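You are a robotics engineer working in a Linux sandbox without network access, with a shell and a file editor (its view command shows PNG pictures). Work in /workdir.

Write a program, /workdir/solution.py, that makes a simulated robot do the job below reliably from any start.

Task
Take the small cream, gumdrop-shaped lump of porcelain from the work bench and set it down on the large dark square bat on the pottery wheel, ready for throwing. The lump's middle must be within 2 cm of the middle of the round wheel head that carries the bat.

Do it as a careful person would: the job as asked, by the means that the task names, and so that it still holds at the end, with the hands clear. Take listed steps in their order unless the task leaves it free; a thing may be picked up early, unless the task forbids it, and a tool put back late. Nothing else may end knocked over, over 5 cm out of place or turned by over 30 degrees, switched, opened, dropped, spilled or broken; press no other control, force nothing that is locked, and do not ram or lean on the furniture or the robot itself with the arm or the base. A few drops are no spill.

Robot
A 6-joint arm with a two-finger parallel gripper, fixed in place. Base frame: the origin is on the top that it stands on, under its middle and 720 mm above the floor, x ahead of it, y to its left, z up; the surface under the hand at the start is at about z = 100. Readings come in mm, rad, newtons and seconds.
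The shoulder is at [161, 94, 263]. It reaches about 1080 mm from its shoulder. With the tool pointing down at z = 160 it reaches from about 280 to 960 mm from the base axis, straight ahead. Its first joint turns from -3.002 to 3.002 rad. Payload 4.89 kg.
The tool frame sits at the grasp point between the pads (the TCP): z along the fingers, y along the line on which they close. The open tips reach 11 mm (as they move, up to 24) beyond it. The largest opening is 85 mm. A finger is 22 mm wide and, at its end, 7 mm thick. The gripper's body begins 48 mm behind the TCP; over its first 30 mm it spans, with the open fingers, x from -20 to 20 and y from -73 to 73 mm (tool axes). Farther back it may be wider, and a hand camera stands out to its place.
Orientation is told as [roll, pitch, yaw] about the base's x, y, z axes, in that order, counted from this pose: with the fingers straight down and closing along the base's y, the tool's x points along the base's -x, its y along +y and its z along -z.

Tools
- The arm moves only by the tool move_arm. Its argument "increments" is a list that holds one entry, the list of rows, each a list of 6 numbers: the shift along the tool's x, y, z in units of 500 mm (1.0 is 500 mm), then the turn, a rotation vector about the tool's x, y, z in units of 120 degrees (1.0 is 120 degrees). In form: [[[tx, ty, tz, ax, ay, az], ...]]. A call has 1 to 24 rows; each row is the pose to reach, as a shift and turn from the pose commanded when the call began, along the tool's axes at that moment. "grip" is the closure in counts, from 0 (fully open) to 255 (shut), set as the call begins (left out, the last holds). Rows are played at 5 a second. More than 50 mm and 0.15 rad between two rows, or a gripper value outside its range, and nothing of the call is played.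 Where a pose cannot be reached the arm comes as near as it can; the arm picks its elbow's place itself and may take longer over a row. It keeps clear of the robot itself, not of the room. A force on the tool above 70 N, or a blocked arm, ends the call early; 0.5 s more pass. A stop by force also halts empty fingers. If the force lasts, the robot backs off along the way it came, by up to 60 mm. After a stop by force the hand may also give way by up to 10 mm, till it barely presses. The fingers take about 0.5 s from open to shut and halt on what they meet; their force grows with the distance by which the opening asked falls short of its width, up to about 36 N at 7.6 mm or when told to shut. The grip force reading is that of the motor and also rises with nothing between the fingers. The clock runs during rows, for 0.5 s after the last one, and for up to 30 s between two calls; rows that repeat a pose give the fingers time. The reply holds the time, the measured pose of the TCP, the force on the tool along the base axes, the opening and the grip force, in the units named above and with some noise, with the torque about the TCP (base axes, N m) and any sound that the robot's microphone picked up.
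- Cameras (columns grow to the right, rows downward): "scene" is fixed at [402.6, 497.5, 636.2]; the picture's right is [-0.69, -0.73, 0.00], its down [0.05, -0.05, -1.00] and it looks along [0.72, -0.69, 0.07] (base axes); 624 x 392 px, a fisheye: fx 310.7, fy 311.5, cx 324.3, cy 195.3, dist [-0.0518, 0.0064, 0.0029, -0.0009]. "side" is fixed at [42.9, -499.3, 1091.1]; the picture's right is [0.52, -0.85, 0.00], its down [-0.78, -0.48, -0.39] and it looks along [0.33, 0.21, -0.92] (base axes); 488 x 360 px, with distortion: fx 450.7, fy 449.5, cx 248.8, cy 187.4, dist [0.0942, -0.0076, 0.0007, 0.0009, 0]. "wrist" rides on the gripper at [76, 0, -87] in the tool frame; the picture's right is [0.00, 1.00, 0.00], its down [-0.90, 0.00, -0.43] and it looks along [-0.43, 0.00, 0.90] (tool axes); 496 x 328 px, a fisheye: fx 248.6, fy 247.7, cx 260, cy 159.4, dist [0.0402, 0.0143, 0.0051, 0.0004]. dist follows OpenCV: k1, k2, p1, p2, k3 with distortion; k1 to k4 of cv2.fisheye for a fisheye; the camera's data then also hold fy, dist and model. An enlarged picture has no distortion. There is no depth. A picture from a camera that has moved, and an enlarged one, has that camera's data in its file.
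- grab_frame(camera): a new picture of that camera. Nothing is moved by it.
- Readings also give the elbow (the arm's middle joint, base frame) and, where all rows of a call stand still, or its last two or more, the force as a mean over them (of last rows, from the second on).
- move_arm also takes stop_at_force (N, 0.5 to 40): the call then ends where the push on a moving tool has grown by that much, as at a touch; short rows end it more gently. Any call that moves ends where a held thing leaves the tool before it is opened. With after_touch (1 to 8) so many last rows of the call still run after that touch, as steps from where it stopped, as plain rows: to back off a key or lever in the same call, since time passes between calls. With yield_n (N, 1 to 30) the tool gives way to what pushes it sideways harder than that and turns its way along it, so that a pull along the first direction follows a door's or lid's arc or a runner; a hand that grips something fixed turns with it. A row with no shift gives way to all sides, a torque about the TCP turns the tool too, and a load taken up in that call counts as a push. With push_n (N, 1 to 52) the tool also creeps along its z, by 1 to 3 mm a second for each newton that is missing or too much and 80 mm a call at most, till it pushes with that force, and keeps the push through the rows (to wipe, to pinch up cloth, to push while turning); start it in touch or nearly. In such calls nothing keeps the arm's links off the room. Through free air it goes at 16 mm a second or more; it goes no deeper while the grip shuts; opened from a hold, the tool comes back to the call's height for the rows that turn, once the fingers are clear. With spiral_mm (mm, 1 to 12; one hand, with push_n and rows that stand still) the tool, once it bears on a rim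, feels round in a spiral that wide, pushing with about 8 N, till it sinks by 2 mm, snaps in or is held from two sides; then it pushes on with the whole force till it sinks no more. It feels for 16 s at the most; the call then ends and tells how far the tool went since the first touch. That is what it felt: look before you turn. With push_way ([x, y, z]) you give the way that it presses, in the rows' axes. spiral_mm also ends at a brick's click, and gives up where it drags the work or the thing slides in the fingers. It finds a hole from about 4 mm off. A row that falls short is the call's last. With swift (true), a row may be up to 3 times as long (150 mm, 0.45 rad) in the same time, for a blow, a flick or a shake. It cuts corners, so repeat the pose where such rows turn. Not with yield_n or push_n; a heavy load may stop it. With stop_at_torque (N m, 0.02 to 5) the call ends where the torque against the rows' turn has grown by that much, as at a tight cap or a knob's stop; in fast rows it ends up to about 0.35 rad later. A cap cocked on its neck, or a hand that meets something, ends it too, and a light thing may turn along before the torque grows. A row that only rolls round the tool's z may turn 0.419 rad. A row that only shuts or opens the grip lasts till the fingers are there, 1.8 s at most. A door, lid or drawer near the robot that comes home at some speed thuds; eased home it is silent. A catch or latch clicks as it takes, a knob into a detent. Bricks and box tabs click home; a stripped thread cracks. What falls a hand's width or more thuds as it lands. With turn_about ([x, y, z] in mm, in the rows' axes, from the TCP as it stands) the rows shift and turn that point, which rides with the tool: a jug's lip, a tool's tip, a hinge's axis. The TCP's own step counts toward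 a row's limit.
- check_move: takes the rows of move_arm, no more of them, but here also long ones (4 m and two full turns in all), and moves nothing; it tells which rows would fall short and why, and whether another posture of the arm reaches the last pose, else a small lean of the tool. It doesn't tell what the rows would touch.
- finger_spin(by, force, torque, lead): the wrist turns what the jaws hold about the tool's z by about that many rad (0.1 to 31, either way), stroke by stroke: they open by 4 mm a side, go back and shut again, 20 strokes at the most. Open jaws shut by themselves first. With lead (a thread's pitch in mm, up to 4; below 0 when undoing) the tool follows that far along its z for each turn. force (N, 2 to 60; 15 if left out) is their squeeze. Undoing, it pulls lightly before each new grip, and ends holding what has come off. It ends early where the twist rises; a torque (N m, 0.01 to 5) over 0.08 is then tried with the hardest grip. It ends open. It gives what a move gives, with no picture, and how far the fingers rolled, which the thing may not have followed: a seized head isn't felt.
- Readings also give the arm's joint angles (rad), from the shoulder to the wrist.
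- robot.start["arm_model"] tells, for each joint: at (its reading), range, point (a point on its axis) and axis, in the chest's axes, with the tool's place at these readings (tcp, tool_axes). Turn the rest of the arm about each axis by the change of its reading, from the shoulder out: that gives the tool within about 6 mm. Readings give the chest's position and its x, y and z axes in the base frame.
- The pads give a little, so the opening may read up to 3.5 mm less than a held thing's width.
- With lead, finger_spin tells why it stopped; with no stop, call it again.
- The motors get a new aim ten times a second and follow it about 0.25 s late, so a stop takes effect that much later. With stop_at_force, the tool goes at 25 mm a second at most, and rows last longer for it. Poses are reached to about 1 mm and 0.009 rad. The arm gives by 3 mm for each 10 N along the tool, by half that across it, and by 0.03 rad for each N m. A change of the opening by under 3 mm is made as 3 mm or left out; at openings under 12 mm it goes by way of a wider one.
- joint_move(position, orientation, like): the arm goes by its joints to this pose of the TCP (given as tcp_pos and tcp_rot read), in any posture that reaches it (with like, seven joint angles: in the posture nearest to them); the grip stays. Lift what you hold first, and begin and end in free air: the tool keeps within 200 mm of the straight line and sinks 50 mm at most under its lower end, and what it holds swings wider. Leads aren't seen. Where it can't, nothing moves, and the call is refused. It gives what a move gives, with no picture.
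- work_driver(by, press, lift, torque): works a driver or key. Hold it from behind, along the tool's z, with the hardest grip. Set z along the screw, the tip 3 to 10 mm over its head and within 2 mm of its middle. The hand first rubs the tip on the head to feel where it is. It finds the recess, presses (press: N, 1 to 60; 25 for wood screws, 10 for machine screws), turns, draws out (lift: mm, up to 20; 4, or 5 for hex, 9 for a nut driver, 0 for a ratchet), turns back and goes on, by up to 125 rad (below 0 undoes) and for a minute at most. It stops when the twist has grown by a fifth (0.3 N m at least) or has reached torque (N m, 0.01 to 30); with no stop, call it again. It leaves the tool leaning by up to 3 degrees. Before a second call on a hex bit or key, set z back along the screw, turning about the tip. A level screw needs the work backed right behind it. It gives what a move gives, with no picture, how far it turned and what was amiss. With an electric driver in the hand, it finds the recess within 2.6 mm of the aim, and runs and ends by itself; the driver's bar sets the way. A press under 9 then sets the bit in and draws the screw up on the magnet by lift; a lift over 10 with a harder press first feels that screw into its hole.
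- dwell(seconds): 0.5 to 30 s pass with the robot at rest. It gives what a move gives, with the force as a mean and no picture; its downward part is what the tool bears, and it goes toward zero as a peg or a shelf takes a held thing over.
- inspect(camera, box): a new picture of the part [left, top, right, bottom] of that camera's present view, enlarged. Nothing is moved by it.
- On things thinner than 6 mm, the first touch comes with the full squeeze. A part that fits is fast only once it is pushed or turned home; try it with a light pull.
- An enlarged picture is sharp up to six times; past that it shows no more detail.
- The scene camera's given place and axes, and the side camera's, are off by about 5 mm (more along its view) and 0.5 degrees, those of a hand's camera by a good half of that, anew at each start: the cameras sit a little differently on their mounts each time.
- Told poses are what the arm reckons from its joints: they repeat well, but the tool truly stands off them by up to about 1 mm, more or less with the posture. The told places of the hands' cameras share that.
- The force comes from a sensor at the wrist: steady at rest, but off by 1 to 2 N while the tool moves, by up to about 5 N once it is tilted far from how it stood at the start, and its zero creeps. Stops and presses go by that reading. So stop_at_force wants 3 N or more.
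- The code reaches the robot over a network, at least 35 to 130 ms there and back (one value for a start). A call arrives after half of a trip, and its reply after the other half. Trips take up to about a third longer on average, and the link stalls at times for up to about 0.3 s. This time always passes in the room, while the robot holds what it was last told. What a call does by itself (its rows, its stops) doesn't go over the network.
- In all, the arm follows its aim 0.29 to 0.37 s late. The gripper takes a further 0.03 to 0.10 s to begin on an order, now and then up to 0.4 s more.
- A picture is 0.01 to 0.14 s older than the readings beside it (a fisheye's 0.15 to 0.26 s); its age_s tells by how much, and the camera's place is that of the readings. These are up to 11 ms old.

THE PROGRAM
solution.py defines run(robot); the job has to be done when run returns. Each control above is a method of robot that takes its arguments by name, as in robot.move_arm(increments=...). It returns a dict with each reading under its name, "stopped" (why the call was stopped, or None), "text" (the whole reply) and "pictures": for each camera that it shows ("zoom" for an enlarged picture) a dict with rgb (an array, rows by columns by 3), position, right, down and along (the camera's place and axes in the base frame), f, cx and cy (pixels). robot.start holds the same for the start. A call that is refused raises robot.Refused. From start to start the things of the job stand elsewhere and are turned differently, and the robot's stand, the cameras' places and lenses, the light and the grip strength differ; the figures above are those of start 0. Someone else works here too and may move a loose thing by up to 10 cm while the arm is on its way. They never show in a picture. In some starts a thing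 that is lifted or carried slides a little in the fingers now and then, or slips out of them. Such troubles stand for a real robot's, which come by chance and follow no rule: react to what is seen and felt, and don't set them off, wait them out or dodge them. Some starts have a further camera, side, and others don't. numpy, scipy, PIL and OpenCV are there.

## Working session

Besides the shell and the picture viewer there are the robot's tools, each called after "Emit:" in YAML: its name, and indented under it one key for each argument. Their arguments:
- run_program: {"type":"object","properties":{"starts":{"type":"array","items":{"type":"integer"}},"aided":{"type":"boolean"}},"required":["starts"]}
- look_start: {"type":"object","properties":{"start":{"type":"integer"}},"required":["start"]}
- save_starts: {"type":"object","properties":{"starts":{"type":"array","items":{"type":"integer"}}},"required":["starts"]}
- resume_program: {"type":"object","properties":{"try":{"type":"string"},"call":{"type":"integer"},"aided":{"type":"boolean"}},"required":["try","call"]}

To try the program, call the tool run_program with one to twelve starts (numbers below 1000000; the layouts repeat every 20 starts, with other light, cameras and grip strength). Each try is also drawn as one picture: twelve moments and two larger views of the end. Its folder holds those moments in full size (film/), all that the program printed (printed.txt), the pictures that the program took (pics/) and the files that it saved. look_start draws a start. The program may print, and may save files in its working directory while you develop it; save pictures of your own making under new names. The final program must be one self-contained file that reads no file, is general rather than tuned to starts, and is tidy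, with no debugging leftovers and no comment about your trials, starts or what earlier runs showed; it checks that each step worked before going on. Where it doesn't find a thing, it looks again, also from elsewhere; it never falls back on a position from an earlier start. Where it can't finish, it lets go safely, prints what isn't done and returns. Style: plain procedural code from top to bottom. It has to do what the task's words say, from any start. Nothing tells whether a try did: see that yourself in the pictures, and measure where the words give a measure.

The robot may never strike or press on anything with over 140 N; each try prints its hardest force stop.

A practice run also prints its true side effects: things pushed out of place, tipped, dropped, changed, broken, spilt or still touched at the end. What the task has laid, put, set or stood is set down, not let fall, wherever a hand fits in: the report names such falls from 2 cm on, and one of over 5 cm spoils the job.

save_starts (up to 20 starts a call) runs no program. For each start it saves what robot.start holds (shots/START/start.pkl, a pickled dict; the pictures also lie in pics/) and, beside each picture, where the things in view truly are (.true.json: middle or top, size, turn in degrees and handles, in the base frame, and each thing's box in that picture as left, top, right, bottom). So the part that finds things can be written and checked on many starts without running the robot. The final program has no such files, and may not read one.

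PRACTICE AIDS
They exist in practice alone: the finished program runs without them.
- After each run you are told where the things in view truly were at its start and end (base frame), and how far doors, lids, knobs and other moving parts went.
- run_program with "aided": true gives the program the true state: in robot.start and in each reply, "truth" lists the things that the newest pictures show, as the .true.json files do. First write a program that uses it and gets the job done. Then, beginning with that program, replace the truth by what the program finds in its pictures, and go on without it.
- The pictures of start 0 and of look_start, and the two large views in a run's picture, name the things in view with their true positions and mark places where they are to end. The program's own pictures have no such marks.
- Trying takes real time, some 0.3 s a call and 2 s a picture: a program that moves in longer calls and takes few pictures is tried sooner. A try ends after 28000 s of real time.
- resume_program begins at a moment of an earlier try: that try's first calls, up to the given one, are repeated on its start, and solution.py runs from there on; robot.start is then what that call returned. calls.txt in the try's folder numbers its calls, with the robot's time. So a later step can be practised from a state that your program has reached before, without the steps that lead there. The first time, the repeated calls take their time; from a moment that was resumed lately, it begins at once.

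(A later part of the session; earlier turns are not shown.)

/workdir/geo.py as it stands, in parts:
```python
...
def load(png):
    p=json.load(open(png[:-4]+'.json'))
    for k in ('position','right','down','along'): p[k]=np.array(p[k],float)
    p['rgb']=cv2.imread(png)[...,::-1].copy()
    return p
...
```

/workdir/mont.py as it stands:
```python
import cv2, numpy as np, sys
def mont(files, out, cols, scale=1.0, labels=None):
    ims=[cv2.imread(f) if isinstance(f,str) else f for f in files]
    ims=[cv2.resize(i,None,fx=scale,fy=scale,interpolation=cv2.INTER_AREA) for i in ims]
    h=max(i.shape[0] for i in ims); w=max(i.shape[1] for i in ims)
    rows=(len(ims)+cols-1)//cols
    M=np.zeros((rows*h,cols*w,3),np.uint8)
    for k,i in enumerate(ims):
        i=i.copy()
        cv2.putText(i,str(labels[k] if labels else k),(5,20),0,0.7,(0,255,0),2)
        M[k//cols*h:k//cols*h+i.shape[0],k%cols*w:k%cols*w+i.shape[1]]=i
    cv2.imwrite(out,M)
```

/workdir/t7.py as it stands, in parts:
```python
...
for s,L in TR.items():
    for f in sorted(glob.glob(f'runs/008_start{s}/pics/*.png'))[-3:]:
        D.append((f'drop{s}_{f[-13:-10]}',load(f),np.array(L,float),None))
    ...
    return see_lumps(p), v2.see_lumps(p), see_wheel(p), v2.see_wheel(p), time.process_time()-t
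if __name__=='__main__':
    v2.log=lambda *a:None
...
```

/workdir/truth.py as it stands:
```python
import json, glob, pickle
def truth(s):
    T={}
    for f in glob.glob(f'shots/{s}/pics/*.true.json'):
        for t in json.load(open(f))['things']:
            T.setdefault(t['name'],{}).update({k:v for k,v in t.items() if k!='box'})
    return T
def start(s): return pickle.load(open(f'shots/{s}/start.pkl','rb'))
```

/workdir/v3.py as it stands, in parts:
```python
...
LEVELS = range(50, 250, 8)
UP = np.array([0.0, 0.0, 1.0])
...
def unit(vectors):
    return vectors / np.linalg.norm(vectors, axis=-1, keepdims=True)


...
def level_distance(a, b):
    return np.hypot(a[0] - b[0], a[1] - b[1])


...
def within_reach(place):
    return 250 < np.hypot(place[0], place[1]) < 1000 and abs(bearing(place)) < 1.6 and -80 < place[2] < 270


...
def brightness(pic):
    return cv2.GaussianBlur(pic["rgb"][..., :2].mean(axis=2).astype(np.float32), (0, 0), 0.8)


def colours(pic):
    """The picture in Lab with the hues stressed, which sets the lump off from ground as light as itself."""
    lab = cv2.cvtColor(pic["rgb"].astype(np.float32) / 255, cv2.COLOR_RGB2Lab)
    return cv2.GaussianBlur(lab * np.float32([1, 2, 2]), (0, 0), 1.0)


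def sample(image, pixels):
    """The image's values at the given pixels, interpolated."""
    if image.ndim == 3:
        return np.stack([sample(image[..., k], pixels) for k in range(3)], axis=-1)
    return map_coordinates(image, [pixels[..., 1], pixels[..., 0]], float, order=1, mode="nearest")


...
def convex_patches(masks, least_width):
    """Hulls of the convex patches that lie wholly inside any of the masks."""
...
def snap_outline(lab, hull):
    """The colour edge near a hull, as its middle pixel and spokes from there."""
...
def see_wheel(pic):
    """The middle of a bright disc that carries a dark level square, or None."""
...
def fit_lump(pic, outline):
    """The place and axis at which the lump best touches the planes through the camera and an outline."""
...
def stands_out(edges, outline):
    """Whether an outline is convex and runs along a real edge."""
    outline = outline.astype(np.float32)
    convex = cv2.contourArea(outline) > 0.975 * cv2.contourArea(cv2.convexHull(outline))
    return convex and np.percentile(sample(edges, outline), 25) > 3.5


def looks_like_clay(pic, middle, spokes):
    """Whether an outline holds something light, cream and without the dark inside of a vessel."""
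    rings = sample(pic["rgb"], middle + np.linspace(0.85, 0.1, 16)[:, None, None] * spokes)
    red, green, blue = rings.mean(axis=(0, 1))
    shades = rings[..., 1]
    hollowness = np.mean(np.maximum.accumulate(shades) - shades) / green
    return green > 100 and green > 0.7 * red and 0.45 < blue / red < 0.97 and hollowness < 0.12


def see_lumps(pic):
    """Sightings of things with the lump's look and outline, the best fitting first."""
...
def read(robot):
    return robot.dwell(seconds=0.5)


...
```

```bash
cd /workdir && cat > t21.py <<'E'
import glob,sys,pickle,re,os
from v3 import *
import v3
from geo import load
from truth import truth
from multiprocessing import Pool
def cands(pic):
    image, lab = brightness(pic), colours(pic)
    edges = np.linalg.norm(np.dstack(np.gradient(lab, axis=(0, 1))), axis=2)
    bright = convex_patches([image > level for level in LEVELS], 3)
    sallow = convex_patches([lab[..., 2] / 4 - lab[..., 1] > level for level in range(0, 20)], 13)
    smooth = convex_patches([edges < level for level in np.geomspace(1, 6, 12)], 13)
    out=[]
    for hull in bright + sallow + smooth:
        size = cv2.minAreaRect(hull)[1]
        if min(size) < 0.6 * max(size): continue
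        middle, spokes = snap_outline(lab, hull)
        if not stands_out(edges, middle+spokes): continue
        s=fit_lump(pic, middle+spokes)
        if s['misfit']<2.2 and within_reach(s['place']):
            rings = sample(pic["rgb"], middle + np.linspace(0.85, 0.1, 16)[:, None, None] * spokes)
            rgb = rings.mean(axis=(0, 1)); shades = rings[..., 1]
            hollow = np.mean(np.maximum.accumulate(shades) - shades) / rgb[1]
            s.update(rgb=rgb,hollow=hollow,edge=np.percentile(sample(edges, middle+spokes), 25),middle=middle,r=np.linalg.norm(spokes,axis=1).mean(),mean=pic['rgb'].mean(axis=(0,1)))
            out.append(s)
    return out
def work(f):
    cv2.setNumThreads(1)
    try: return f,cands(load(f))
    except Exception as e: return f,repr(e)
if __name__=='__main__':
    old=pickle.load(open('v/C.pkl','rb')) if os.path.exists('v/C.pkl') else {}
    fs=[]
    for d in sorted(glob.glob('runs/*')):
        n=int(d.split('/')[1][:3])
        if n in (8,13,14,15,16,17): continue
        fs+=sorted(glob.glob(d+'/pics/*.png'))
    fs+=sorted(glob.glob('shots/*/pics/*.png'))
    fs=[f for f in fs if f not in old]
    print(len(fs))
    old.update(Pool(2).map(work,fs,8))
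    pickle.dump(old,open('v/C.pkl','wb'))
E
time OMP_NUM_THREADS=1 OPENBLAS_NUM_THREADS=1 python t21.py; python - <<'E'
from truth import truth
for s in range(20):
    T=truth(s); print(s,{k:v.get('centre') for k,v in T.items() if 'lump' in k or k=='square bat'})
E
```

```text
1049
0 {'small porcelain lump': [191.0, -520.0, 30.0], 'square bat': [660.0, -509.0, 178.0]}
1 {'small porcelain lump': [191.0, -520.0, 30.0]}
2 {'small porcelain lump': [241.0, -520.0, 30.0]}
3 {'small porcelain lump': [241.0, -520.0, 30.0], 'square bat': [710.0, -509.0, 178.0]}
4 {'small porcelain lump': [241.0, -520.0, 30.0]}
5 {'small porcelain lump': [241.0, -520.0, 30.0]}
6 {'small porcelain lump': [241.0, -520.0, 30.0]}
7 {'small porcelain lump': [241.0, -520.0, 30.0], 'square bat': [711.0, -509.0, 178.0]}
8 {'small porcelain lump': [241.0, -520.0, 30.0]}
9 {'small porcelain lump': [241.0, -520.0, 30.0]}
10 {'small porcelain lump': [241.0, -520.0, 30.0]}
11 {'small porcelain lump': [191.0, -520.0, 30.0]}
12 {'small porcelain lump': [241.0, -520.0, 30.0]}
13 {'small porcelain lump': [241.0, -520.0, 30.0]}
14 {'small porcelain lump': [241.0, -520.0, 30.0], 'square bat': [710.0, -509.0, 178.0]}
15 {'small porcelain lump': [241.0, -520.0, 30.0], 'square bat': [711.0, -509.0, 178.0]}
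16 {'small porcelain lump': [241.0, -520.0, 30.0], 'square bat': [711.0, -509.0, 178.0]}
17 {'small porcelain lump': [241.0, -520.0, 30.0], 'square bat': [711.0, -509.0, 178.0]}
18 {'small porcelain lump': [241.0, -520.0, 30.0]}
19 {'small porcelain lump': [241.0, -520.0, 30.0]}
real	2m55.700s
user	5m41.920s
sys	0m3.347s
```

```bash
cd /workdir && cat > t22.py <<'E'
import pickle,re
from v3 import *
from geo import load
from mont import mont
C=pickle.load(open('v/C.pkl','rb'))
def places(f):
    s=int(re.search(r'(?:start|shots/)(\d+)',f).group(1))
    dx=0 if s%20 in (0,1,11) else 50
    return s,[np.array([191+dx,-520,30.]),np.array([661+dx,-509,212.])]
T=[];F=[]
for f,cs in C.items():
    if isinstance(cs,str): print(f,cs); continue
    s,P=places(f)
    seen=[]
    for c in sorted(cs,key=lambda c:c['misfit']):
        if any(np.linalg.norm(c['middle']-o['middle'])<0.5*o['r'] for o in seen): continue
        seen.append(c)
        c['f']=f; c['s']=s
        (T if any(level_distance(c['place'],p)<45 and abs(c['place'][2]-p[2])<90 for p in P) else F).append(c)
def feat(c): r,g,b=c['rgb']; return [g,g/r,b/r,b/g,c['hollow'],c['misfit'],c['edge']]
def ok(c): g,gr,br,bg,h,m,e=feat(c); return g>100 and gr>0.7 and 0.45<br<0.97 and h<0.12 and m<1.6
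if __name__=='__main__':
    np.set_printoptions(suppress=True,linewidth=150)
    for cam in ('wrist','side','scene'):
        A=np.array([feat(c) for c in T if cam in c['f']]); print(cam,len(A),'g g/r b/r b/g hollow misfit edge'); print(np.round(np.percentile(A,[0,1,5,50,95,99,100],axis=0),2))
    print('true rejected',[(c['f'][5:],np.round(feat(c),2).tolist()) for c in T if not ok(c) and '2042' not in c['f']])
    print('false',len(F),'accepted',sum(map(ok,F)))
    ims=[];lab=[]
    for c in F:
        if c['misfit']<1.6 and c['rgb'][1]>70:
            print(len(ims),c['f'][5:],c['place'].round(),np.round(feat(c),2),ok(c))
            p=load(c['f']); k=35/c['r']; m=c['middle']
            ims.append(cv2.warpAffine(p['rgb'][...,::-1].copy(),np.array([[k,0,55-m[0]*k],[0,k,55-m[1]*k]]),(110,110)))
    mont(ims,'v/a.png',12)
E
python t22.py | cut -c1-2500 | head -150
```

```text
wrist 469 g g/r b/r b/g hollow misfit edge
[[149.75   0.8    0.6    0.75   0.     0.3    5.74]
 [156.28   0.81   0.61   0.76   0.     0.32   8.38]
 [170.58   0.87   0.69   0.78   0.     0.33   8.95]
 [206.35   0.93   0.78   0.83   0.01   0.58  11.59]
 [246.54   1.06   1.     0.94   0.05   0.72  14.73]
 [252.15   1.06   1.     0.95   0.06   0.76  15.91]
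 [253.54   1.06   1.01   0.96   0.09   1.03  17.6 ]]
side 160 g g/r b/r b/g hollow misfit edge
[[102.76   0.84   0.65   0.77   0.     0.31   7.01]
 [130.47   0.84   0.65   0.77   0.     0.31   8.73]
 [158.27   0.86   0.68   0.77   0.     0.41  10.58]
 [178.07   0.9    0.72   0.8    0.     0.58  11.72]
 [208.15   0.95   0.78   0.83   0.01   0.7   12.89]
 [217.63   0.96   0.8    0.83   0.01   0.86  14.37]
 [227.27   0.96   0.8    0.83   0.02   1.89  14.55]]
scene 71 g g/r b/r b/g hollow misfit edge
[[136.66   0.86   0.66   0.76   0.     0.43   7.18]
 [136.66   0.86   0.66   0.76   0.     0.43   8.53]
 [147.94   0.87   0.67   0.77   0.     0.46   9.4 ]
 [175.82   0.9    0.72   0.8    0.01   0.64  11.29]
 [205.32   0.96   0.79   0.84   0.02   0.78  15.53]
 [226.09   1.     0.84   0.84   0.03   0.95  16.1 ]
 [226.09   1.     0.84   0.84   0.05   1.06  16.1 ]]
true rejected [('009_start28/pics/033_side.png', [187.22, 0.91, 0.73, 0.8, 0.0, 1.89, 10.18])]
false 100 accepted 17
0 005_start5/pics/008_wrist.png [ 444. -775.  236.] [99.69  0.78  0.57  0.72  0.04  1.36  9.8 ] False
1 006_start1/pics/074_wrist.png [ 679. -306.  -72.] [76.89  0.57  0.4   0.71  0.06  1.33  6.59] False
2 007_start10/pics/000_scene.png [ 782. -325.  221.] [194.55   0.93   0.83   0.89   0.02   1.4    7.53] True
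3 007_start10/pics/007_scene.png [ 783. -327.  220.] [194.2    0.93   0.83   0.89   0.02   1.39   7.51] True
4 007_start10/pics/037_scene.png [ 782. -326.  221.] [193.67   0.93   0.83   0.89   0.02   1.42   7.42] True
5 007_start16/pics/000_scene.png [ 503. -194.  223.] [88.12  0.85  0.6   0.71  0.01  1.33  4.29] False
6 007_start6/pics/000_scene.png [ 789. -346.  214.] [220.76   1.     0.95   0.95   0.01   1.03   8.28] True
7 007_start7/pics/000_scene.png [ 760. -344.  238.] [227.75   0.97   0.9    0.93   0.02   1.21   4.62] True
8 007_start7/pics/000_side.png [ 487. -281.  129.] [254.75   1.     1.     1.     0.     1.05   4.59] False
9 009_start20/pics/000_side.png [ 535. -176.  -54.] [94.98  0.59  0.44  0.74  0.03  1.35  9.29] False
10 009_start21/pics/000_scene.png [ 729. -305.  263.] [204.77   0.94   0.87   0.92   0.02   1.5    9.  ] True
11 009_start28/pics/000_side.png [ 416. -364.  107.] [202.83   1.34   1.48   1.11   0.02   1.08   3.73] False
12 009_start28/pics/005_side.png [ 675. -672.   36.] [191.03   0.9    0.78   0.87   0.03   1.4    3.65] True
13 018_start2040/pics/000_scene.png [ 751. -380.  206.] [217.     0.93   0.84   0.91   0.02   1.22   3.91] True
14 018_start2040/pics/030_scene.png [ 726. -341.  234.] [215.17   0.93   0.84   0.91   0.02   1.23   4.91] True
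15 018_start2044/pics/000_scene.png [ 927. -333.  249.] [72.71  0.91  0.85  0.93  0.03  0.91  5.58] False
16 018_start2044/pics/030_scene.png [ 930. -337.  248.] [73.1   0.91  0.85  0.93  0.03  1.02  5.23] False
17 018_start2044/pics/042_wrist.png [794. 109.  13.] [147.47   0.91   0.74   0.82   0.01   0.85   4.3 ] True
18 018_start2045/pics/000_wrist.png [ 514. -249.  212.] [218.73   1.03   1.05   1.02   0.02   1.01   8.07] False
19 018_start2045/pics/004_wrist.png [ 518. -248.  211.] [212.71   1.03   1.05   1.02   0.02   1.13   7.95] False
20 018_start2048/pics/000_wrist.png [732. -10. 107.] [110.51   0.9    0.84   0.93   0.09   1.14   6.86] True
21 018_start2048/pics/004_wrist.png [729. -12. 110.] [111.1    0.9    0.84   0.93   0.09   1.28   7.03] True
22 018_start2049/pics/000_wrist.png [ 503. -178.  -13.] [246.98   1.02   1.01   1.     0.01   1.27  12.09] False
23 018_start2049/pics/004_wrist.png [ 502. -178.  -11.] [229.32   1.02   1.01   1.     0.01   1.31  11.43] False
24 018_start2049/pics/034_wrist.png [847. 127. -33.] [133.38   0.93   0.74   0.8    0.01   1.56   6.57] True
25 /10/pics/000_scene.png [ 782. -325.  221.] [194.55   0.93   0.83   0.89   0.02   1.4    7.53] True
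26 /16/pics/000_scene.png [ 503. -194.  223.] [88.12  0.85  0.6   0.71  0.01  1.33  4.29] False
27 /20/pics/000_side.png [ 535. -176.  -54.] [94.98  0.59  0.44  0.74  0.03  1.35  9.29] False
28 /21/pics/000_scene.png [ 729. -305.  263.] [204.77   0.94   0.87   0.92   0.02   1.5    9.  ] True
29 /28/pics/000_side.png [ 416. -364.  107.] [202.83   1.34   1.48   1.11   0.02   1.08   3.73] False
30 /6/pics/000_scene.png [ 789. -346.  214.] [220.76   1.     0.95   0.95   0.01   1.03   8.28] True
31 /7/pics/000_scene.png [ 760. -344.  238.] [227.75   0.97   0.9    0.93   0.02   1.21   4.62] True
32 /7/pics/000_side.png [ 487. -281.  129.] [254.75   1.     1.     1.     0.     1.05   4.59] False
33 /777709/pics/000_wrist.png [ 609. -229.  142.] [185.37   1.04   1.09   1.04   0.     1.31   6.93] False
```

View /workdir/v/a.png

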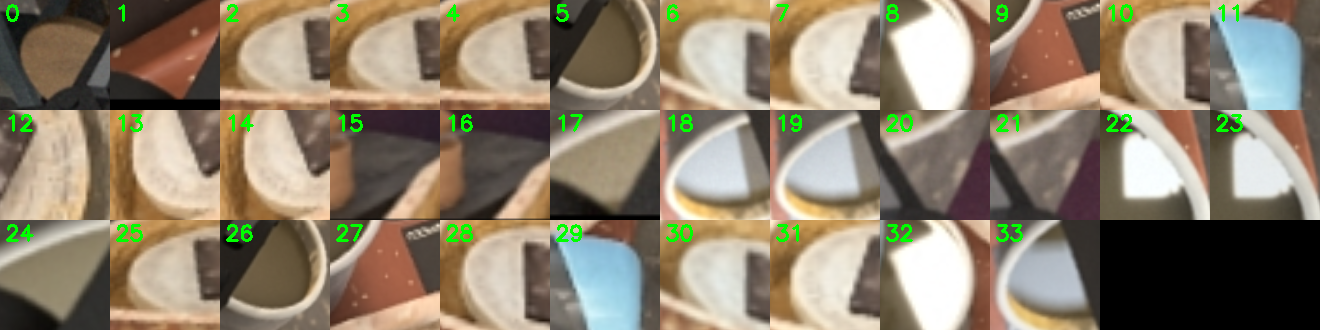

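```bash
cd /workdir && cat > t23.py <<'E'
from t22 import *
import collections
D=collections.defaultdict(list)
for c in T:
    if 'wrist' in c['f']: D[c['s']].append(feat(c)+list(c['mean']))
np.set_printoptions(suppress=True,linewidth=150)
for s in sorted(D):
    A=np.array(D[s]); print(s,len(A),'g',A[:,0].min().round(),A[:,0].max().round(),'g/r',A[:,1].min().round(2),A[:,1].max().round(2),'b/r',A[:,2].min().round(2),A[:,2].max().round(2),'b/g',A[:,3].min().round(2),A[:,3].max().round(2),'hol',A[:,4].max().round(3),'mis',A[:,5].max().round(2))
E
python t23.py
```

```text
0 35 g 167.0 232.0 g/r 0.89 0.95 b/r 0.78 0.9 b/g 0.87 0.95 hol 0.08 mis 1.03
1 6 g 211.0 252.0 g/r 0.91 0.99 b/r 0.74 0.95 b/g 0.82 0.95 hol 0.018 mis 0.74
2 15 g 162.0 225.0 g/r 0.89 0.93 b/r 0.71 0.78 b/g 0.8 0.84 hol 0.058 mis 0.7
3 24 g 171.0 232.0 g/r 0.92 0.98 b/r 0.75 0.86 b/g 0.82 0.88 hol 0.087 mis 0.7
4 8 g 187.0 240.0 g/r 0.91 0.97 b/r 0.73 0.84 b/g 0.81 0.87 hol 0.021 mis 0.7
5 15 g 172.0 245.0 g/r 0.92 0.98 b/r 0.76 0.89 b/g 0.82 0.91 hol 0.053 mis 0.69
6 8 g 185.0 233.0 g/r 0.92 0.99 b/r 0.74 0.88 b/g 0.81 0.89 hol 0.024 mis 0.69
7 5 g 173.0 211.0 g/r 0.87 0.93 b/r 0.68 0.77 b/g 0.77 0.83 hol 0.021 mis 0.71
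8 19 g 180.0 250.0 g/r 0.9 0.98 b/r 0.71 0.9 b/g 0.79 0.91 hol 0.05 mis 0.74
9 9 g 197.0 245.0 g/r 0.9 0.97 b/r 0.72 0.86 b/g 0.8 0.89 hol 0.02 mis 0.7
10 6 g 179.0 237.0 g/r 0.9 0.95 b/r 0.73 0.81 b/g 0.81 0.85 hol 0.02 mis 0.68
11 9 g 189.0 233.0 g/r 0.92 0.98 b/r 0.76 0.86 b/g 0.82 0.88 hol 0.016 mis 0.72
12 8 g 203.0 245.0 g/r 0.88 0.97 b/r 0.7 0.84 b/g 0.8 0.87 hol 0.021 mis 0.7
13 9 g 216.0 253.0 g/r 0.91 0.99 b/r 0.75 0.94 b/g 0.83 0.95 hol 0.02 mis 0.71
14 5 g 202.0 248.0 g/r 0.93 0.98 b/r 0.75 0.88 b/g 0.81 0.9 hol 0.017 mis 0.65
15 15 g 150.0 196.0 g/r 0.8 0.86 b/r 0.6 0.73 b/g 0.75 0.85 hol 0.057 mis 0.74
16 5 g 195.0 227.0 g/r 0.83 0.91 b/r 0.64 0.75 b/g 0.77 0.83 hol 0.02 mis 0.66
17 5 g 187.0 252.0 g/r 0.89 0.99 b/r 0.69 0.92 b/g 0.78 0.93 hol 0.021 mis 0.69
18 19 g 178.0 247.0 g/r 0.89 0.98 b/r 0.69 0.85 b/g 0.77 0.87 hol 0.044 mis 0.66
19 5 g 197.0 244.0 g/r 0.92 0.99 b/r 0.77 0.89 b/g 0.83 0.9 hol 0.021 mis 0.67
20 8 g 194.0 244.0 g/r 0.91 0.98 b/r 0.73 0.86 b/g 0.81 0.89 hol 0.016 mis 0.72
21 5 g 210.0 243.0 g/r 0.9 0.97 b/r 0.72 0.84 b/g 0.8 0.87 hol 0.019 mis 0.73
22 5 g 180.0 230.0 g/r 0.89 0.94 b/r 0.71 0.77 b/g 0.8 0.83 hol 0.023 mis 0.65
23 5 g 190.0 246.0 g/r 0.87 0.97 b/r 0.68 0.83 b/g 0.78 0.85 hol 0.019 mis 0.72
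24 6 g 176.0 228.0 g/r 0.9 0.94 b/r 0.73 0.79 b/g 0.81 0.84 hol 0.02 mis 0.69
25 5 g 180.0 243.0 g/r 0.89 0.97 b/r 0.71 0.84 b/g 0.79 0.86 hol 0.023 mis 0.71
26 5 g 152.0 217.0 g/r 0.84 0.88 b/r 0.63 0.69 b/g 0.75 0.78 hol 0.022 mis 0.74
27 6 g 178.0 229.0 g/r 0.9 0.94 b/r 0.73 0.79 b/g 0.81 0.84 hol 0.018 mis 0.64
28 5 g 195.0 236.0 g/r 0.92 0.98 b/r 0.74 0.84 b/g 0.81 0.87 hol 0.021 mis 0.71
29 8 g 177.0 240.0 g/r 0.9 0.99 b/r 0.73 0.88 b/g 0.8 0.89 hol 0.061 mis 0.76
1000 3 g 211.0 232.0 g/r 0.92 0.94 b/r 0.76 0.77 b/g 0.82 0.82 hol 0.002 mis 0.34
1001 3 g 228.0 251.0 g/r 0.93 0.99 b/r 0.77 0.86 b/g 0.82 0.88 hol 0.001 mis 0.36
1002 3 g 252.0 253.0 g/r 0.99 0.99 b/r 0.9 0.91 b/g 0.91 0.91 hol 0.002 mis 0.48
2040 9 g 209.0 254.0 g/r 0.91 1.0 b/r 0.73 0.94 b/g 0.8 0.94 hol 0.037 mis 0.77
2041 8 g 168.0 223.0 g/r 0.88 0.93 b/r 0.7 0.79 b/g 0.8 0.85 hol 0.077 mis 0.73
2042 86 g 150.0 230.0 g/r 0.97 1.06 b/r 0.82 1.01 b/g 0.84 0.95 hol 0.059 mis 0.78
2043 8 g 180.0 239.0 g/r 0.89 0.97 b/r 0.71 0.87 b/g 0.8 0.89 hol 0.061 mis 0.74
2044 11 g 187.0 253.0 g/r 0.9 1.0 b/r 0.73 0.96 b/g 0.82 0.96 hol 0.041 mis 0.71
2045 10 g 198.0 253.0 g/r 0.91 0.99 b/r 0.73 0.93 b/g 0.81 0.93 hol 0.029 mis 0.72
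2046 11 g 183.0 214.0 g/r 0.87 0.95 b/r 0.7 0.86 b/g 0.8 0.9 hol 0.048 mis 0.73
2047 8 g 191.0 248.0 g/r 0.91 0.99 b/r 0.75 0.89 b/g 0.82 0.9 hol 0.057 mis 0.76
2048 10 g 188.0 246.0 g/r 0.89 0.98 b/r 0.73 0.89 b/g 0.82 0.91 hol 0.053 mis 0.81
2049 8 g 184.0 247.0 g/r 0.92 1.0 b/r 0.75 0.89 b/g 0.81 0.9 hol 0.043 mis 0.72
777707 1 g 211.0 211.0 g/r 0.96 0.96 b/r 0.82 0.82 b/g 0.86 0.86 hol 0.002 mis 0.64
777708 1 g 229.0 229.0 g/r 0.98 0.98 b/r 0.83 0.83 b/g 0.85 0.85 hol 0.003 mis 0.47
777709 1 g 207.0 207.0 g/r 0.94 0.94 b/r 0.79 0.79 b/g 0.84 0.84 hol 0.001 mis 0.59
```

```bash
cd /workdir && cp v3.py v4.py && python - <<'E'
s=open('v4.py').read()
old='''    """Whether an outline holds something light, cream and without the dark inside of a vessel."""'''
new='''    """Whether an outline holds something cream, or white in strong daylight, without the dark inside of a vessel."""'''
assert old in s; s=s.replace(old,new)
old='return green > 100 and green > 0.7 * red and 0.45 < blue / red < 0.97 and hollowness < 0.12'
new='return green > 80 and green > 0.65 * red and 0.45 < blue / red < 1.25 and hollowness < 0.12'
assert old in s; s=s.replace(old,new)
open('v4.py','w').write(s)
E
cat > t24.py <<'E'
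import pickle,sys,random,collections,glob,importlib
import numpy as np, cv2
from t22 import T, places
from geo import load
from multiprocessing import Pool
M=importlib.import_module(sys.argv[1])
random.seed(1)
close=[c for c in T if 'wrist' in c['f'] and c['f'].startswith('runs') and c['r']>18 and c['s']!=2042]
close=random.sample(close,36)+random.sample([c for c in T if 'wrist' in c['f'] and c['s']==2042 and c['r']>18],6)
wheel=[]
for d in sorted(glob.glob('runs/018*')+glob.glob('runs/009*')):
    fs=sorted(glob.glob(d+'/pics/*_wrist.png'))
    s,P=places(d)
    k=0
    for f in fs[1:6]:
        import json; j=json.load(open(f[:-4]+'.json'))
        if M.level_distance(j['position'],P[1])<200 and 480<j['position'][2]<560 and k<2: wheel.append((f,P[1])); k+=1
def lin(x): return (x/255.)**2.2
def perturb(rgb,name):
    x=lin(rgb.astype(np.float32))
    if name=='dark': x*=0.35
    if name=='bright': x*=1.8
    if name=='vbright': x*=3
    if name=='blue': x*=np.float32([0.8,1,1.3])
    if name=='warm': x*=np.float32([1.25,1,0.75])
    if name=='green': x*=np.float32([0.85,1.2,0.9])
    if name=='blur': x=cv2.GaussianBlur(x,(0,0),1.5)
    y=255*np.clip(x,0,1)**(1/2.2)
    if name=='noise': y=y+np.random.default_rng(0).normal(0,7,y.shape)
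    return np.clip(y,0,255).astype(np.uint8)
NAMES=['none','dark','bright','vbright','blue','warm','green','blur','noise']
def work(a):
    cv2.setNumThreads(1)
    kind,f,L,name=a; p=load(f); p['rgb']=perturb(p['rgb'],name)
    if kind=='lump':
        r=M.see_lumps(p); g=[s for s in r if M.level_distance(s['place'],L)<30]
        return (g[0]['place']-L, g[0]['upright'], len(r)-len(g)) if g else None
    w=M.see_wheel(p)
    return None if w is None else (w-L,True,0)
if __name__=='__main__':
    print(len(close),len(wheel))
    for name in NAMES:
        for kind,items in (('lump',[(c['f'],min(places(c['f'])[1],key=lambda q:M.level_distance(q,c['place']))) for c in close]),('wheel',[(f,P-[0,0,39]) for f,P in wheel])):
            with Pool(2) as pool: R=pool.map(work,[(kind,f,L,name) for f,L in items])
            G=[r for r in R if r]
            e=np.array([r[0] for r in G])
            print(name,kind,len(G),'/',len(R),'xy max %.1f'%np.hypot(e[:,0],e[:,1]).max(),'z %.1f..%.1f'%(e[:,2].min(),e[:,2].max()),'lying',sum(not r[1] for r in G),'fp',sum(r[2] for r in G),[f[5:] for (f,L),r in zip(items,R) if not r][:4],flush=True)
E
time OMP_NUM_THREADS=1 OPENBLAS_NUM_THREADS=1 python t24.py v4
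```

```text
42 44
none lump 42 / 42 xy max 16.2 z -6.1..16.2 lying 2 fp 0 []
none wheel 44 / 44 xy max 7.9 z -8.6..6.2 lying 0 fp 0 []
dark lump 42 / 42 xy max 16.3 z -6.2..16.1 lying 2 fp 0 []
dark wheel 44 / 44 xy max 7.8 z -8.6..6.2 lying 0 fp 0 []
bright lump 41 / 42 xy max 16.3 z -6.1..15.8 lying 2 fp 0 ['007_start17/pics/119_wrist.png']
bright wheel 44 / 44 xy max 8.0 z -7.3..7.0 lying 0 fp 0 []
vbright lump 41 / 42 xy max 16.3 z -6.1..17.3 lying 2 fp 0 ['018_start2046/pics/123_wrist.png']
vbright wheel 30 / 44 xy max 8.0 z -6.4..7.8 lying 0 fp 0 ['009_start13/pics/029_wrist.png', '009_start13/pics/041_wrist.png', '009_start18/pics/030_wrist.png', '009_start19/pics/029_wrist.png']
blue lump 42 / 42 xy max 16.2 z -6.3..15.9 lying 2 fp 0 []
blue wheel 44 / 44 xy max 7.8 z -8.6..6.2 lying 0 fp 0 []
warm lump 42 / 42 xy max 16.2 z -6.1..16.5 lying 2 fp 0 []
warm wheel 44 / 44 xy max 8.0 z -8.3..6.7 lying 0 fp 0 []
green lump 42 / 42 xy max 16.2 z -6.1..16.0 lying 2 fp 0 []
green wheel 44 / 44 xy max 7.9 z -8.5..6.1 lying 0 fp 0 []
blur lump 42 / 42 xy max 16.6 z -3.6..25.4 lying 2 fp 0 []
blur wheel 44 / 44 xy max 8.0 z -7.8..7.0 lying 0 fp 0 []
noise lump 42 / 42 xy max 16.2 z -6.1..19.0 lying 2 fp 0 []
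noise wheel 44 / 44 xy max 8.0 z -8.7..6.0 lying 0 fp 0 []
real	1m2.963s
user	1m50.795s
sys	0m0.723s
```

```bash
cd /workdir && cat > t25.py <<'E'
from t22 import *
from t24 import perturb
ims=[];lab=[]
def crop(p,m,r):
    k=45/r
    return cv2.warpAffine(p['rgb'][...,::-1].copy(),np.array([[k,0,110-m[0]*k],[0,k,110-m[1]*k]]),(220,220))
for c in T:
    L=min(places(c['f'])[1],key=lambda q:level_distance(q,c['place']))
    if 'wrist' in c['f'] and c['r']>18 and (not c['upright'] or level_distance(c['place'],L)>8):
        print(len(ims),c['f'],(c['place']-L).round(1),c['upright'],round(c['misfit'],2),round(c['r']))
        ims.append(crop(load(c['f']),c['middle'],c['r'])); 
for f,n in (('runs/007_start17/pics/119_wrist.png','bright'),('runs/018_start2046/pics/123_wrist.png','vbright')):
    c=[c for c in T if c['f']==f][0]; p=load(f); p['rgb']=perturb(p['rgb'],n); print(len(ims),f,n); ims.append(crop(p,c['middle'],c['r']))
mont(ims,'v/a.png',6)
E
python t25.py v4
```

```text
0 runs/005_start2/pics/027_wrist.png [-11.4  -1.3   5.2] True 0.35 51
1 runs/005_start8/pics/031_wrist.png [-7.   6.7  8.6] True 0.58 20
2 runs/006_start2/pics/047_wrist.png [ 8.3 -0.6 15.1] True 0.66 26
3 runs/006_start2/pics/118_wrist.png [-10.1   8.2  10.3] True 0.58 27
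4 runs/007_start11/pics/131_wrist.png [-9.8 -3.9  4.5] True 0.63 27
5 runs/007_start12/pics/000_wrist.png [-7.2 -4.2  0.3] True 0.45 21
6 runs/007_start12/pics/003_wrist.png [-7.2 -4.1  0.4] True 0.43 21
7 runs/007_start12/pics/120_wrist.png [-8.3 -2.6 -1.9] True 0.59 26
8 runs/007_start15/pics/117_wrist.png [1.1 9.1 1.2] True 0.55 26
9 runs/007_start16/pics/118_wrist.png [ -6.8 -12.6  -0.5] True 0.58 26
10 runs/007_start17/pics/119_wrist.png [-8.6  6.2  2.1] True 0.69 26
11 runs/007_start6/pics/000_wrist.png [0.8 8.1 7. ] True 0.52 22
12 runs/007_start9/pics/048_wrist.png [-6.5  6.4 10. ] True 0.47 18
13 runs/007_start9/pics/132_wrist.png [-10.1   2.8   3.9] True 0.63 27
14 runs/009_start19/pics/119_wrist.png [-5.1 -8.2  4.3] True 0.6 26
15 runs/009_start20/pics/117_wrist.png [-5.   7.6  5.4] True 0.63 26
16 runs/009_start21/pics/119_wrist.png [-7.4  6.9 -1.8] True 0.64 27
17 runs/009_start23/pics/118_wrist.png [-5.5 11.4  6.8] True 0.64 26
18 runs/009_start24/pics/150_wrist.png [-8.3 -5.  -2.1] True 0.63 26
19 runs/009_start25/pics/118_wrist.png [-9.3  2.8  9.7] True 0.62 26
20 runs/009_start26/pics/121_wrist.png [1.5 9.7 4.4] True 0.59 26
21 runs/009_start28/pics/121_wrist.png [-8.3 -0.4 -0.5] True 0.6 27
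22 runs/010_start0/pics/078_wrist.png [-9.3 11.6  9.6] False 0.56 37
23 runs/010_start0/pics/091_wrist.png [-4.7 14.4  6.8] False 0.39 35
24 runs/010_start0/pics/099_wrist.png [-7.3 13.8  7.8] False 0.42 35
25 runs/010_start0/pics/107_wrist.png [-8.9 11.6  6. ] False 0.43 34
26 runs/010_start0/pics/115_wrist.png [-7.5  9.4  4. ] False 0.49 34
27 runs/010_start0/pics/123_wrist.png [-5.1  8.6  3.4] False 0.53 34
28 runs/010_start0/pics/131_wrist.png [-2.8 10.2  6.2] False 0.49 34
29 runs/010_start0/pics/138_wrist.png [-2.2 11.5  7.5] False 0.45 35
30 runs/010_start0/pics/146_wrist.png [-2.2 12.2  5. ] False 0.53 49
31 runs/010_start0/pics/154_wrist.png [-2.6 11.   2.3] False 0.43 48
32 runs/010_start0/pics/162_wrist.png [-5.3  9.2  3.6] False 0.52 49
33 runs/010_start0/pics/170_wrist.png [-7.6  9.2  3. ] False 0.51 48
34 runs/010_start0/pics/177_wrist.png [-9.4 11.1  4.3] False 0.59 48
35 runs/010_start0/pics/185_wrist.png [-7.9 13.1  6. ] False 0.54 50
36 runs/010_start0/pics/192_wrist.png [-5.6 14.1  5.2] False 0.39 51
37 runs/010_start3/pics/080_wrist.png [-1.7 19.2  8. ] False 0.45 37
38 runs/010_start3/pics/093_wrist.png [-1.4 15.8  6. ] False 0.34 35
39 runs/010_start3/pics/101_wrist.png [-1.  16.2  5.8] False 0.46 35
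40 runs/010_start3/pics/109_wrist.png [-1.3 16.8  4.1] False 0.42 34
41 runs/010_start3/pics/117_wrist.png [-1.4 17.1  4.7] False 0.41 34
42 runs/010_start3/pics/125_wrist.png [-1.7 17.7  4.2] False 0.41 34
43 runs/010_start3/pics/132_wrist.png [-2.5 17.8  2.6] False 0.42 34
44 runs/010_start3/pics/140_wrist.png [-2.4 16.7  5.7] False 0.58 35
45 runs/010_start3/pics/148_wrist.png [-2.9 17.1  3.7] False 0.61 49
46 runs/010_start3/pics/156_wrist.png [-1.9 18.4  1.1] False 0.4 48
47 runs/010_start3/pics/164_wrist.png [-1.3 17.7  4.4] False 0.43 50
48 runs/010_start3/pics/171_wrist.png [-0.6 17.   3.3] False 0.42 49
49 runs/010_start3/pics/179_wrist.png [-1.4 15.7  1.5] False 0.39 48
50 runs/010_start3/pics/186_wrist.png [-0.9 15.6  4.4] False 0.51 50
51 runs/010_start3/pics/194_wrist.png [-1.7 15.3  3.8] False 0.44 50
52 runs/011_start1002/pics/000_wrist.png [-6.6  5.1 13.2] True 0.44 21
53 runs/011_start1002/pics/003_wrist.png [-6.5  5.  13.4] True 0.48 21
54 runs/018_start2046/pics/000_wrist.png [-5.7 -5.7  8.6] True 0.68 23
55 runs/018_start2046/pics/053_wrist.png [ 4.8  8.7 10. ] True 0.59 22
56 runs/018_start2046/pics/061_wrist.png [4.1 7.3 6.1] True 0.63 34
57 runs/018_start2046/pics/130_wrist.png [0.1 9.6 4.9] True 0.61 37
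58 shots/1002/pics/000_wrist.png [-6.6  5.1 13.2] True 0.44 21
59 shots/12/pics/000_wrist.png [-7.2 -4.2  0.3] True 0.45 21
60 shots/6/pics/000_wrist.png [0.8 8.1 7. ] True 0.52 22
61 runs/007_start17/pics/119_wrist.png bright
62 runs/018_start2046/pics/123_wrist.png vbright
```

View /workdir/v/a.png

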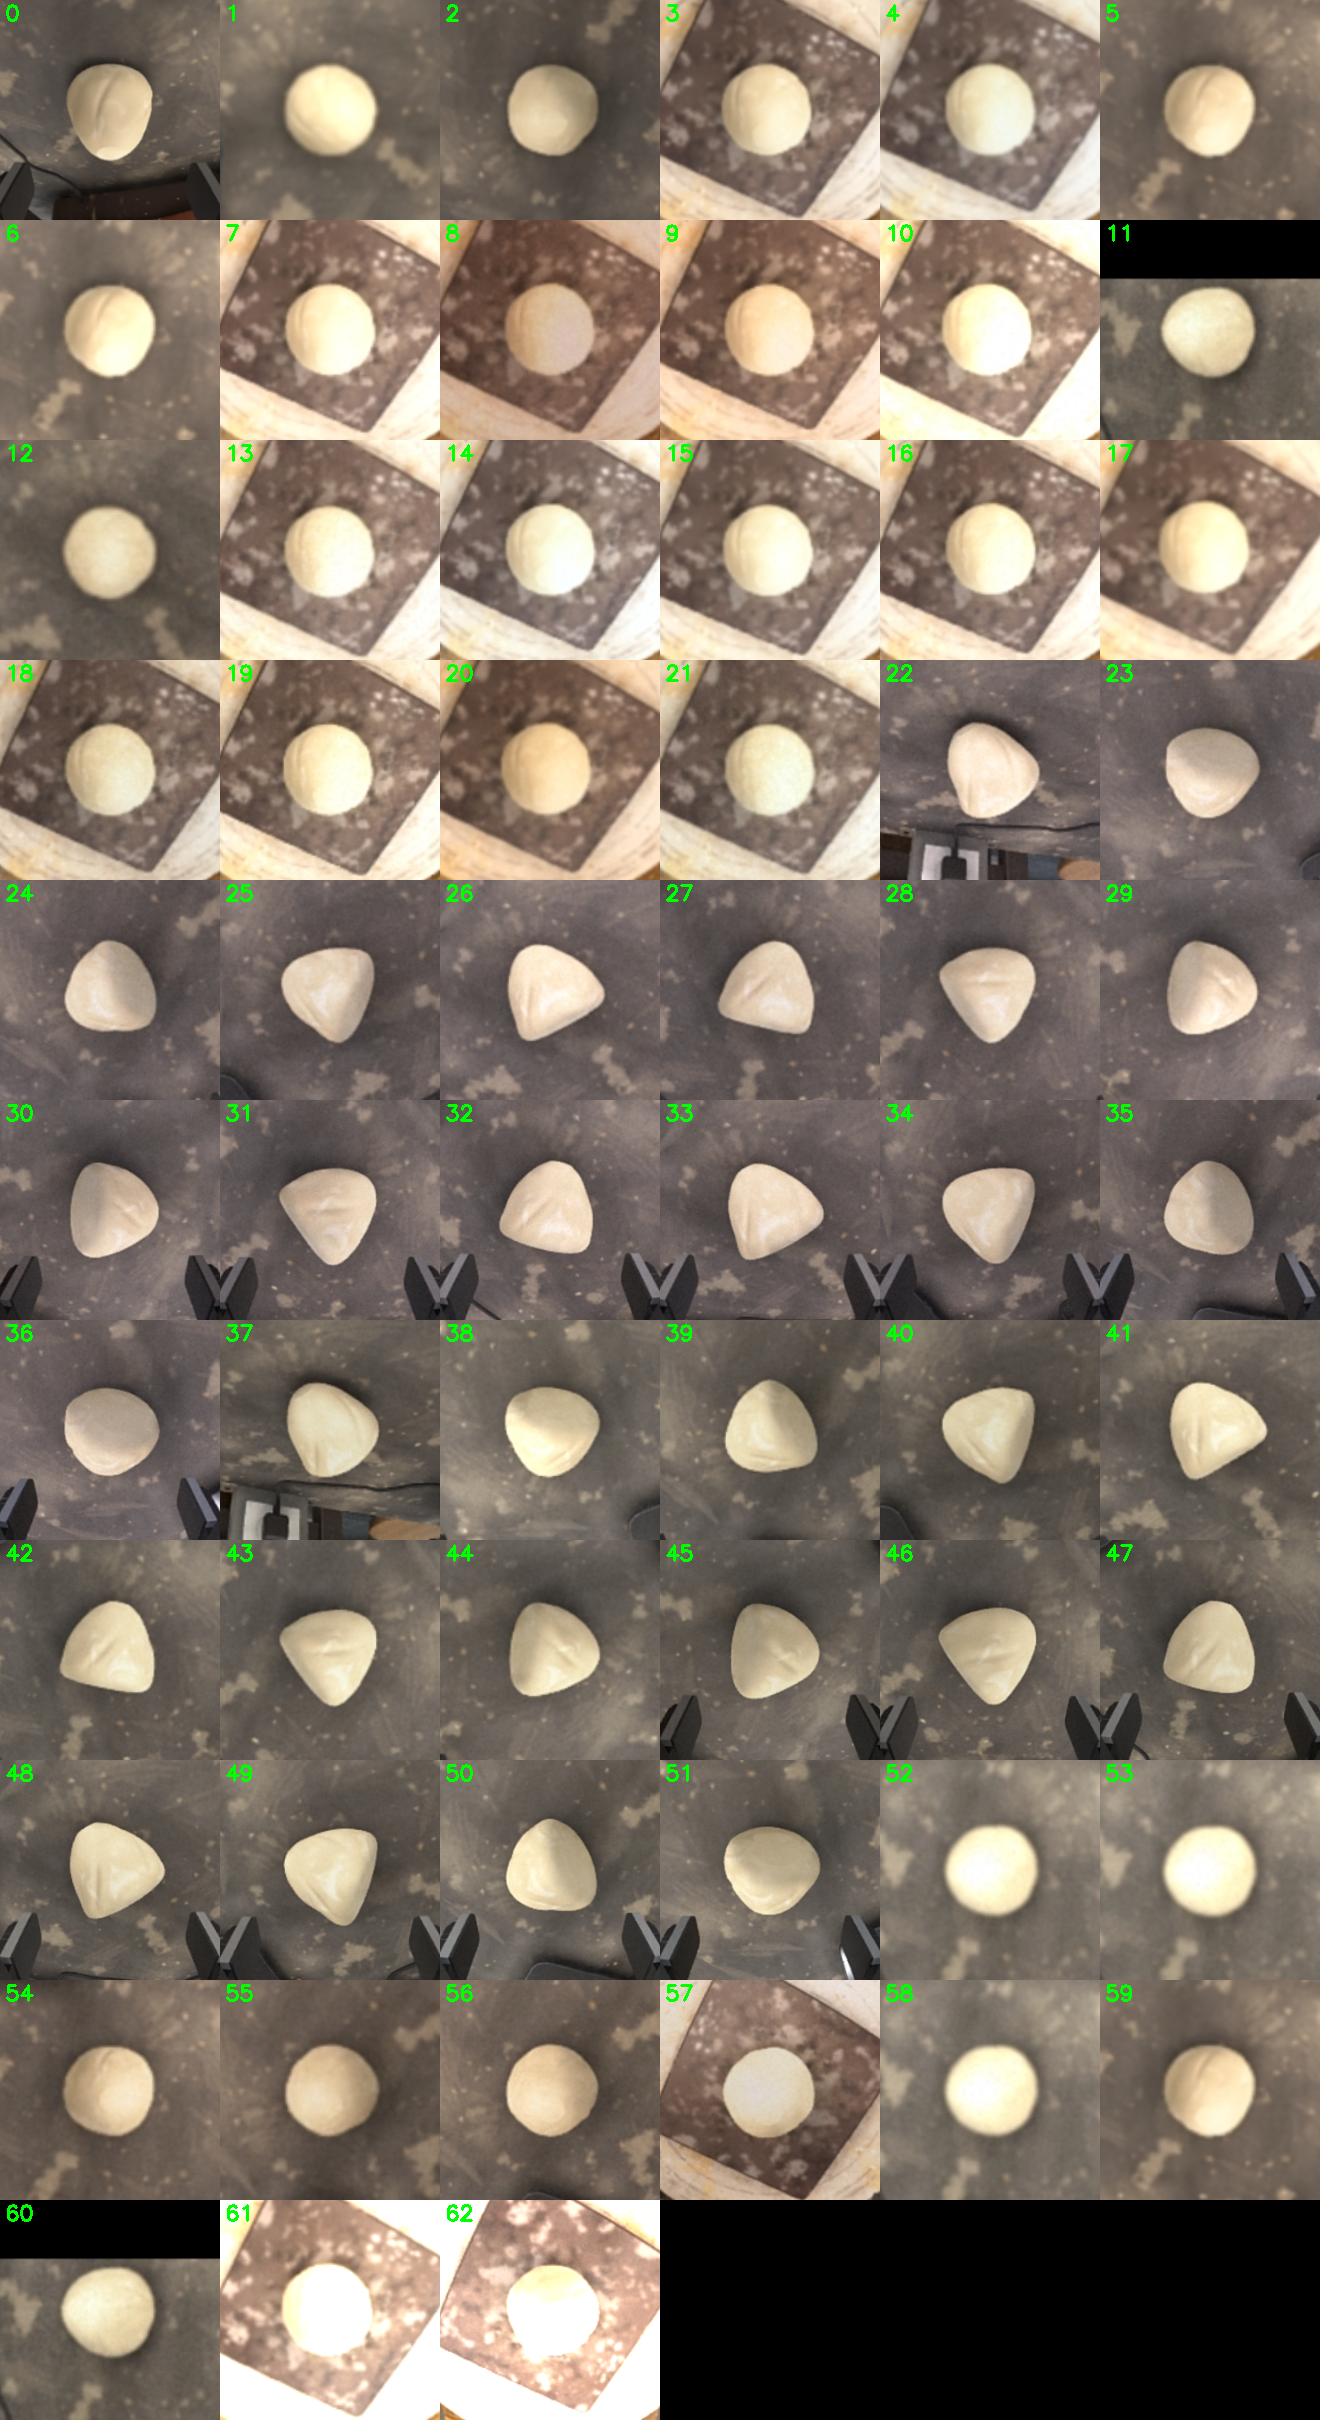

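```bash
cd /workdir && cat > t26.py <<'E'
from t22 import *
import collections, json
np.set_printoptions(suppress=True,linewidth=150)
D=collections.defaultdict(list)
for c in T:
    if 'wrist' in c['f'] and c['f'].startswith('runs') and int(c['f'][5:8]) in (7,9,12,18):
        j=json.load(open(c['f'][:-4]+'.json')); L=places(c['f'])[1][0]
        if level_distance(c['place'],L)<45 and level_distance(j['position'],L)<110:
            ax=np.array([j['right'],j['down'],j['along']]); r=unit(np.array(j['right'])*[1,1,0]); e=c['place']-L
            D[c['s']].append([j['position'][2],e@r,e@np.cross(UP,r),e[2]])
A=[]
for s in sorted(D):
    a=np.array(D[s]); hi=a[a[:,0]>330]; mid=a[(a[:,0]>250)&(a[:,0]<=330)]; lo=a[a[:,0]<200]
    f=lambda x: x.mean(axis=0).round(1).tolist() if len(x) else None
    print(s,f(hi),f(mid),f(lo))
    A.append((hi if len(hi) else mid).mean(axis=0))
A=np.array(A); print(A.mean(axis=0),A.std(axis=0),np.sort(2*np.hypot(A[:,1],A[:,2])).round(1))
E
python t26.py
```

```text
6 [406.4, 1.5, 2.3, 9.4] None [152.0, 0.6, 0.7, 0.7]
7 [399.1, -0.7, 0.5, 7.3] None [152.5, -1.4, 0.2, -0.1]
8 [403.5, -0.3, 2.1, 9.9] None [152.0, -0.1, 2.1, 1.3]
9 [450.3, -2.4, 4.2, 6.0] None [153.0, -2.2, 3.5, 0.9]
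10 [398.5, -1.7, 1.5, 3.5] None [152.3, -0.2, 2.5, -3.3]
11 [402.4, -3.8, 2.6, 10.4] None [152.3, -2.5, 2.4, 1.2]
12 [403.0, -1.7, 2.8, 3.6] None [152.1, -2.5, 2.1, -4.5]
13 [426.2, 1.3, 0.1, 10.4] None [152.9, -0.1, 0.5, 1.4]
14 [398.1, -3.5, 1.6, 5.1] None [152.5, -1.6, 0.3, -3.9]
15 [411.7, 5.4, 3.7, 5.7] None [152.7, 2.9, 2.8, -2.3]
16 [423.7, -5.8, -2.8, 5.3] None [152.5, -5.5, 0.1, -4.3]
17 [423.4, 0.3, 4.5, 7.7] None [151.5, -0.3, 5.2, -1.4]
18 [417.2, 3.3, 1.6, 3.9] None [152.2, 2.2, 3.9, -1.5]
19 [411.8, -2.4, 1.0, 9.6] None [152.2, -4.2, 0.3, 1.0]
20 [415.5, 3.3, 5.1, 11.6] None [152.8, 1.7, 3.4, 2.9]
21 [416.1, -2.0, 3.9, 4.2] None [151.9, 1.8, 1.9, -4.9]
22 [411.1, -0.6, 2.9, 2.4] None [151.8, 1.3, 4.7, -6.2]
23 [417.3, 0.8, 5.8, 12.6] None [152.3, 2.1, 4.7, 2.7]
24 [403.6, -3.9, 1.9, 3.2] None [152.3, -2.9, 2.2, -4.7]
25 [427.0, -2.2, 4.1, 14.9] None [152.6, -1.4, 6.0, 7.4]
26 [408.4, 2.7, 3.4, 10.5] None [152.2, 4.2, 1.1, 1.9]
27 [408.2, -4.7, 0.4, 9.5] None [151.9, -1.5, 0.9, 1.6]
28 [412.9, -2.8, 2.5, 5.9] None [151.7, -1.3, 1.6, -3.6]
29 [466.8, -1.4, 0.8, 5.8] [302.2, 0.0, 0.9, 1.9] [151.9, 2.0, 2.1, -1.4]
2040 [467.4, 3.9, 4.4, 6.8] [303.6, 3.6, 3.0, 1.0] [151.8, 3.2, 1.9, -3.8]
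2041 [467.1, -1.1, 3.2, 9.1] [307.0, -0.3, 2.9, 5.3] [151.1, -0.6, 2.7, 1.0]
2042 [466.4, -0.7, 0.5, 11.3] [308.8, -0.5, 0.6, 6.0] [151.9, 0.6, 1.3, 1.6]
2043 [467.6, -1.2, 3.8, 7.3] [304.2, -1.7, 2.8, 1.6] [152.4, -1.2, 2.6, -1.2]
2044 [492.4, 3.9, 0.0, 9.5] [306.9, 2.6, 1.5, 4.4] [150.9, 3.5, 0.3, -0.7]
2045 [466.8, -0.9, 5.8, 12.7] [309.6, -0.4, 4.9, 7.3] [151.9, -0.4, 3.9, 2.4]
2046 [457.9, -5.7, 6.2, 8.8] [306.8, -4.5, 6.0, 4.8] [151.9, -2.6, 4.6, 0.2]
2047 [468.8, -1.3, -2.7, 10.1] [308.1, -1.2, -1.9, 5.0] [152.2, -1.4, -0.7, 0.9]
2048 [467.3, 0.7, 3.7, 14.2] [311.1, 0.7, 3.1, 8.6] [151.9, 1.7, 3.2, 4.3]
2049 [468.6, 0.7, 0.5, 6.2] [304.2, 0.3, 0.2, 1.6] [152.1, -0.1, 0.1, -3.1]
[430.95294118  -0.6827974    2.41031175   8.07518055] [28.26443655  2.72137763  2.13162218  3.22330613] [ 1.6  1.7  1.7  2.6  3.1  4.3  4.5  5.2  5.5  5.9  6.   6.6  6.8  7.4  7.5  7.5  7.7  7.8  8.   8.7  8.8  8.8  9.1  9.3  9.3  9.4  9.7 11.7 11.7
 11.7 12.2 12.9 13.  16.9]
```

```bash
cd /workdir && cp v4.py solution.py && md5sum solution.py && awk 'length>120' solution.py | wc -l
```

```text
f7695bb33782265dc9a1c5d84c67931e  solution.py
0
```

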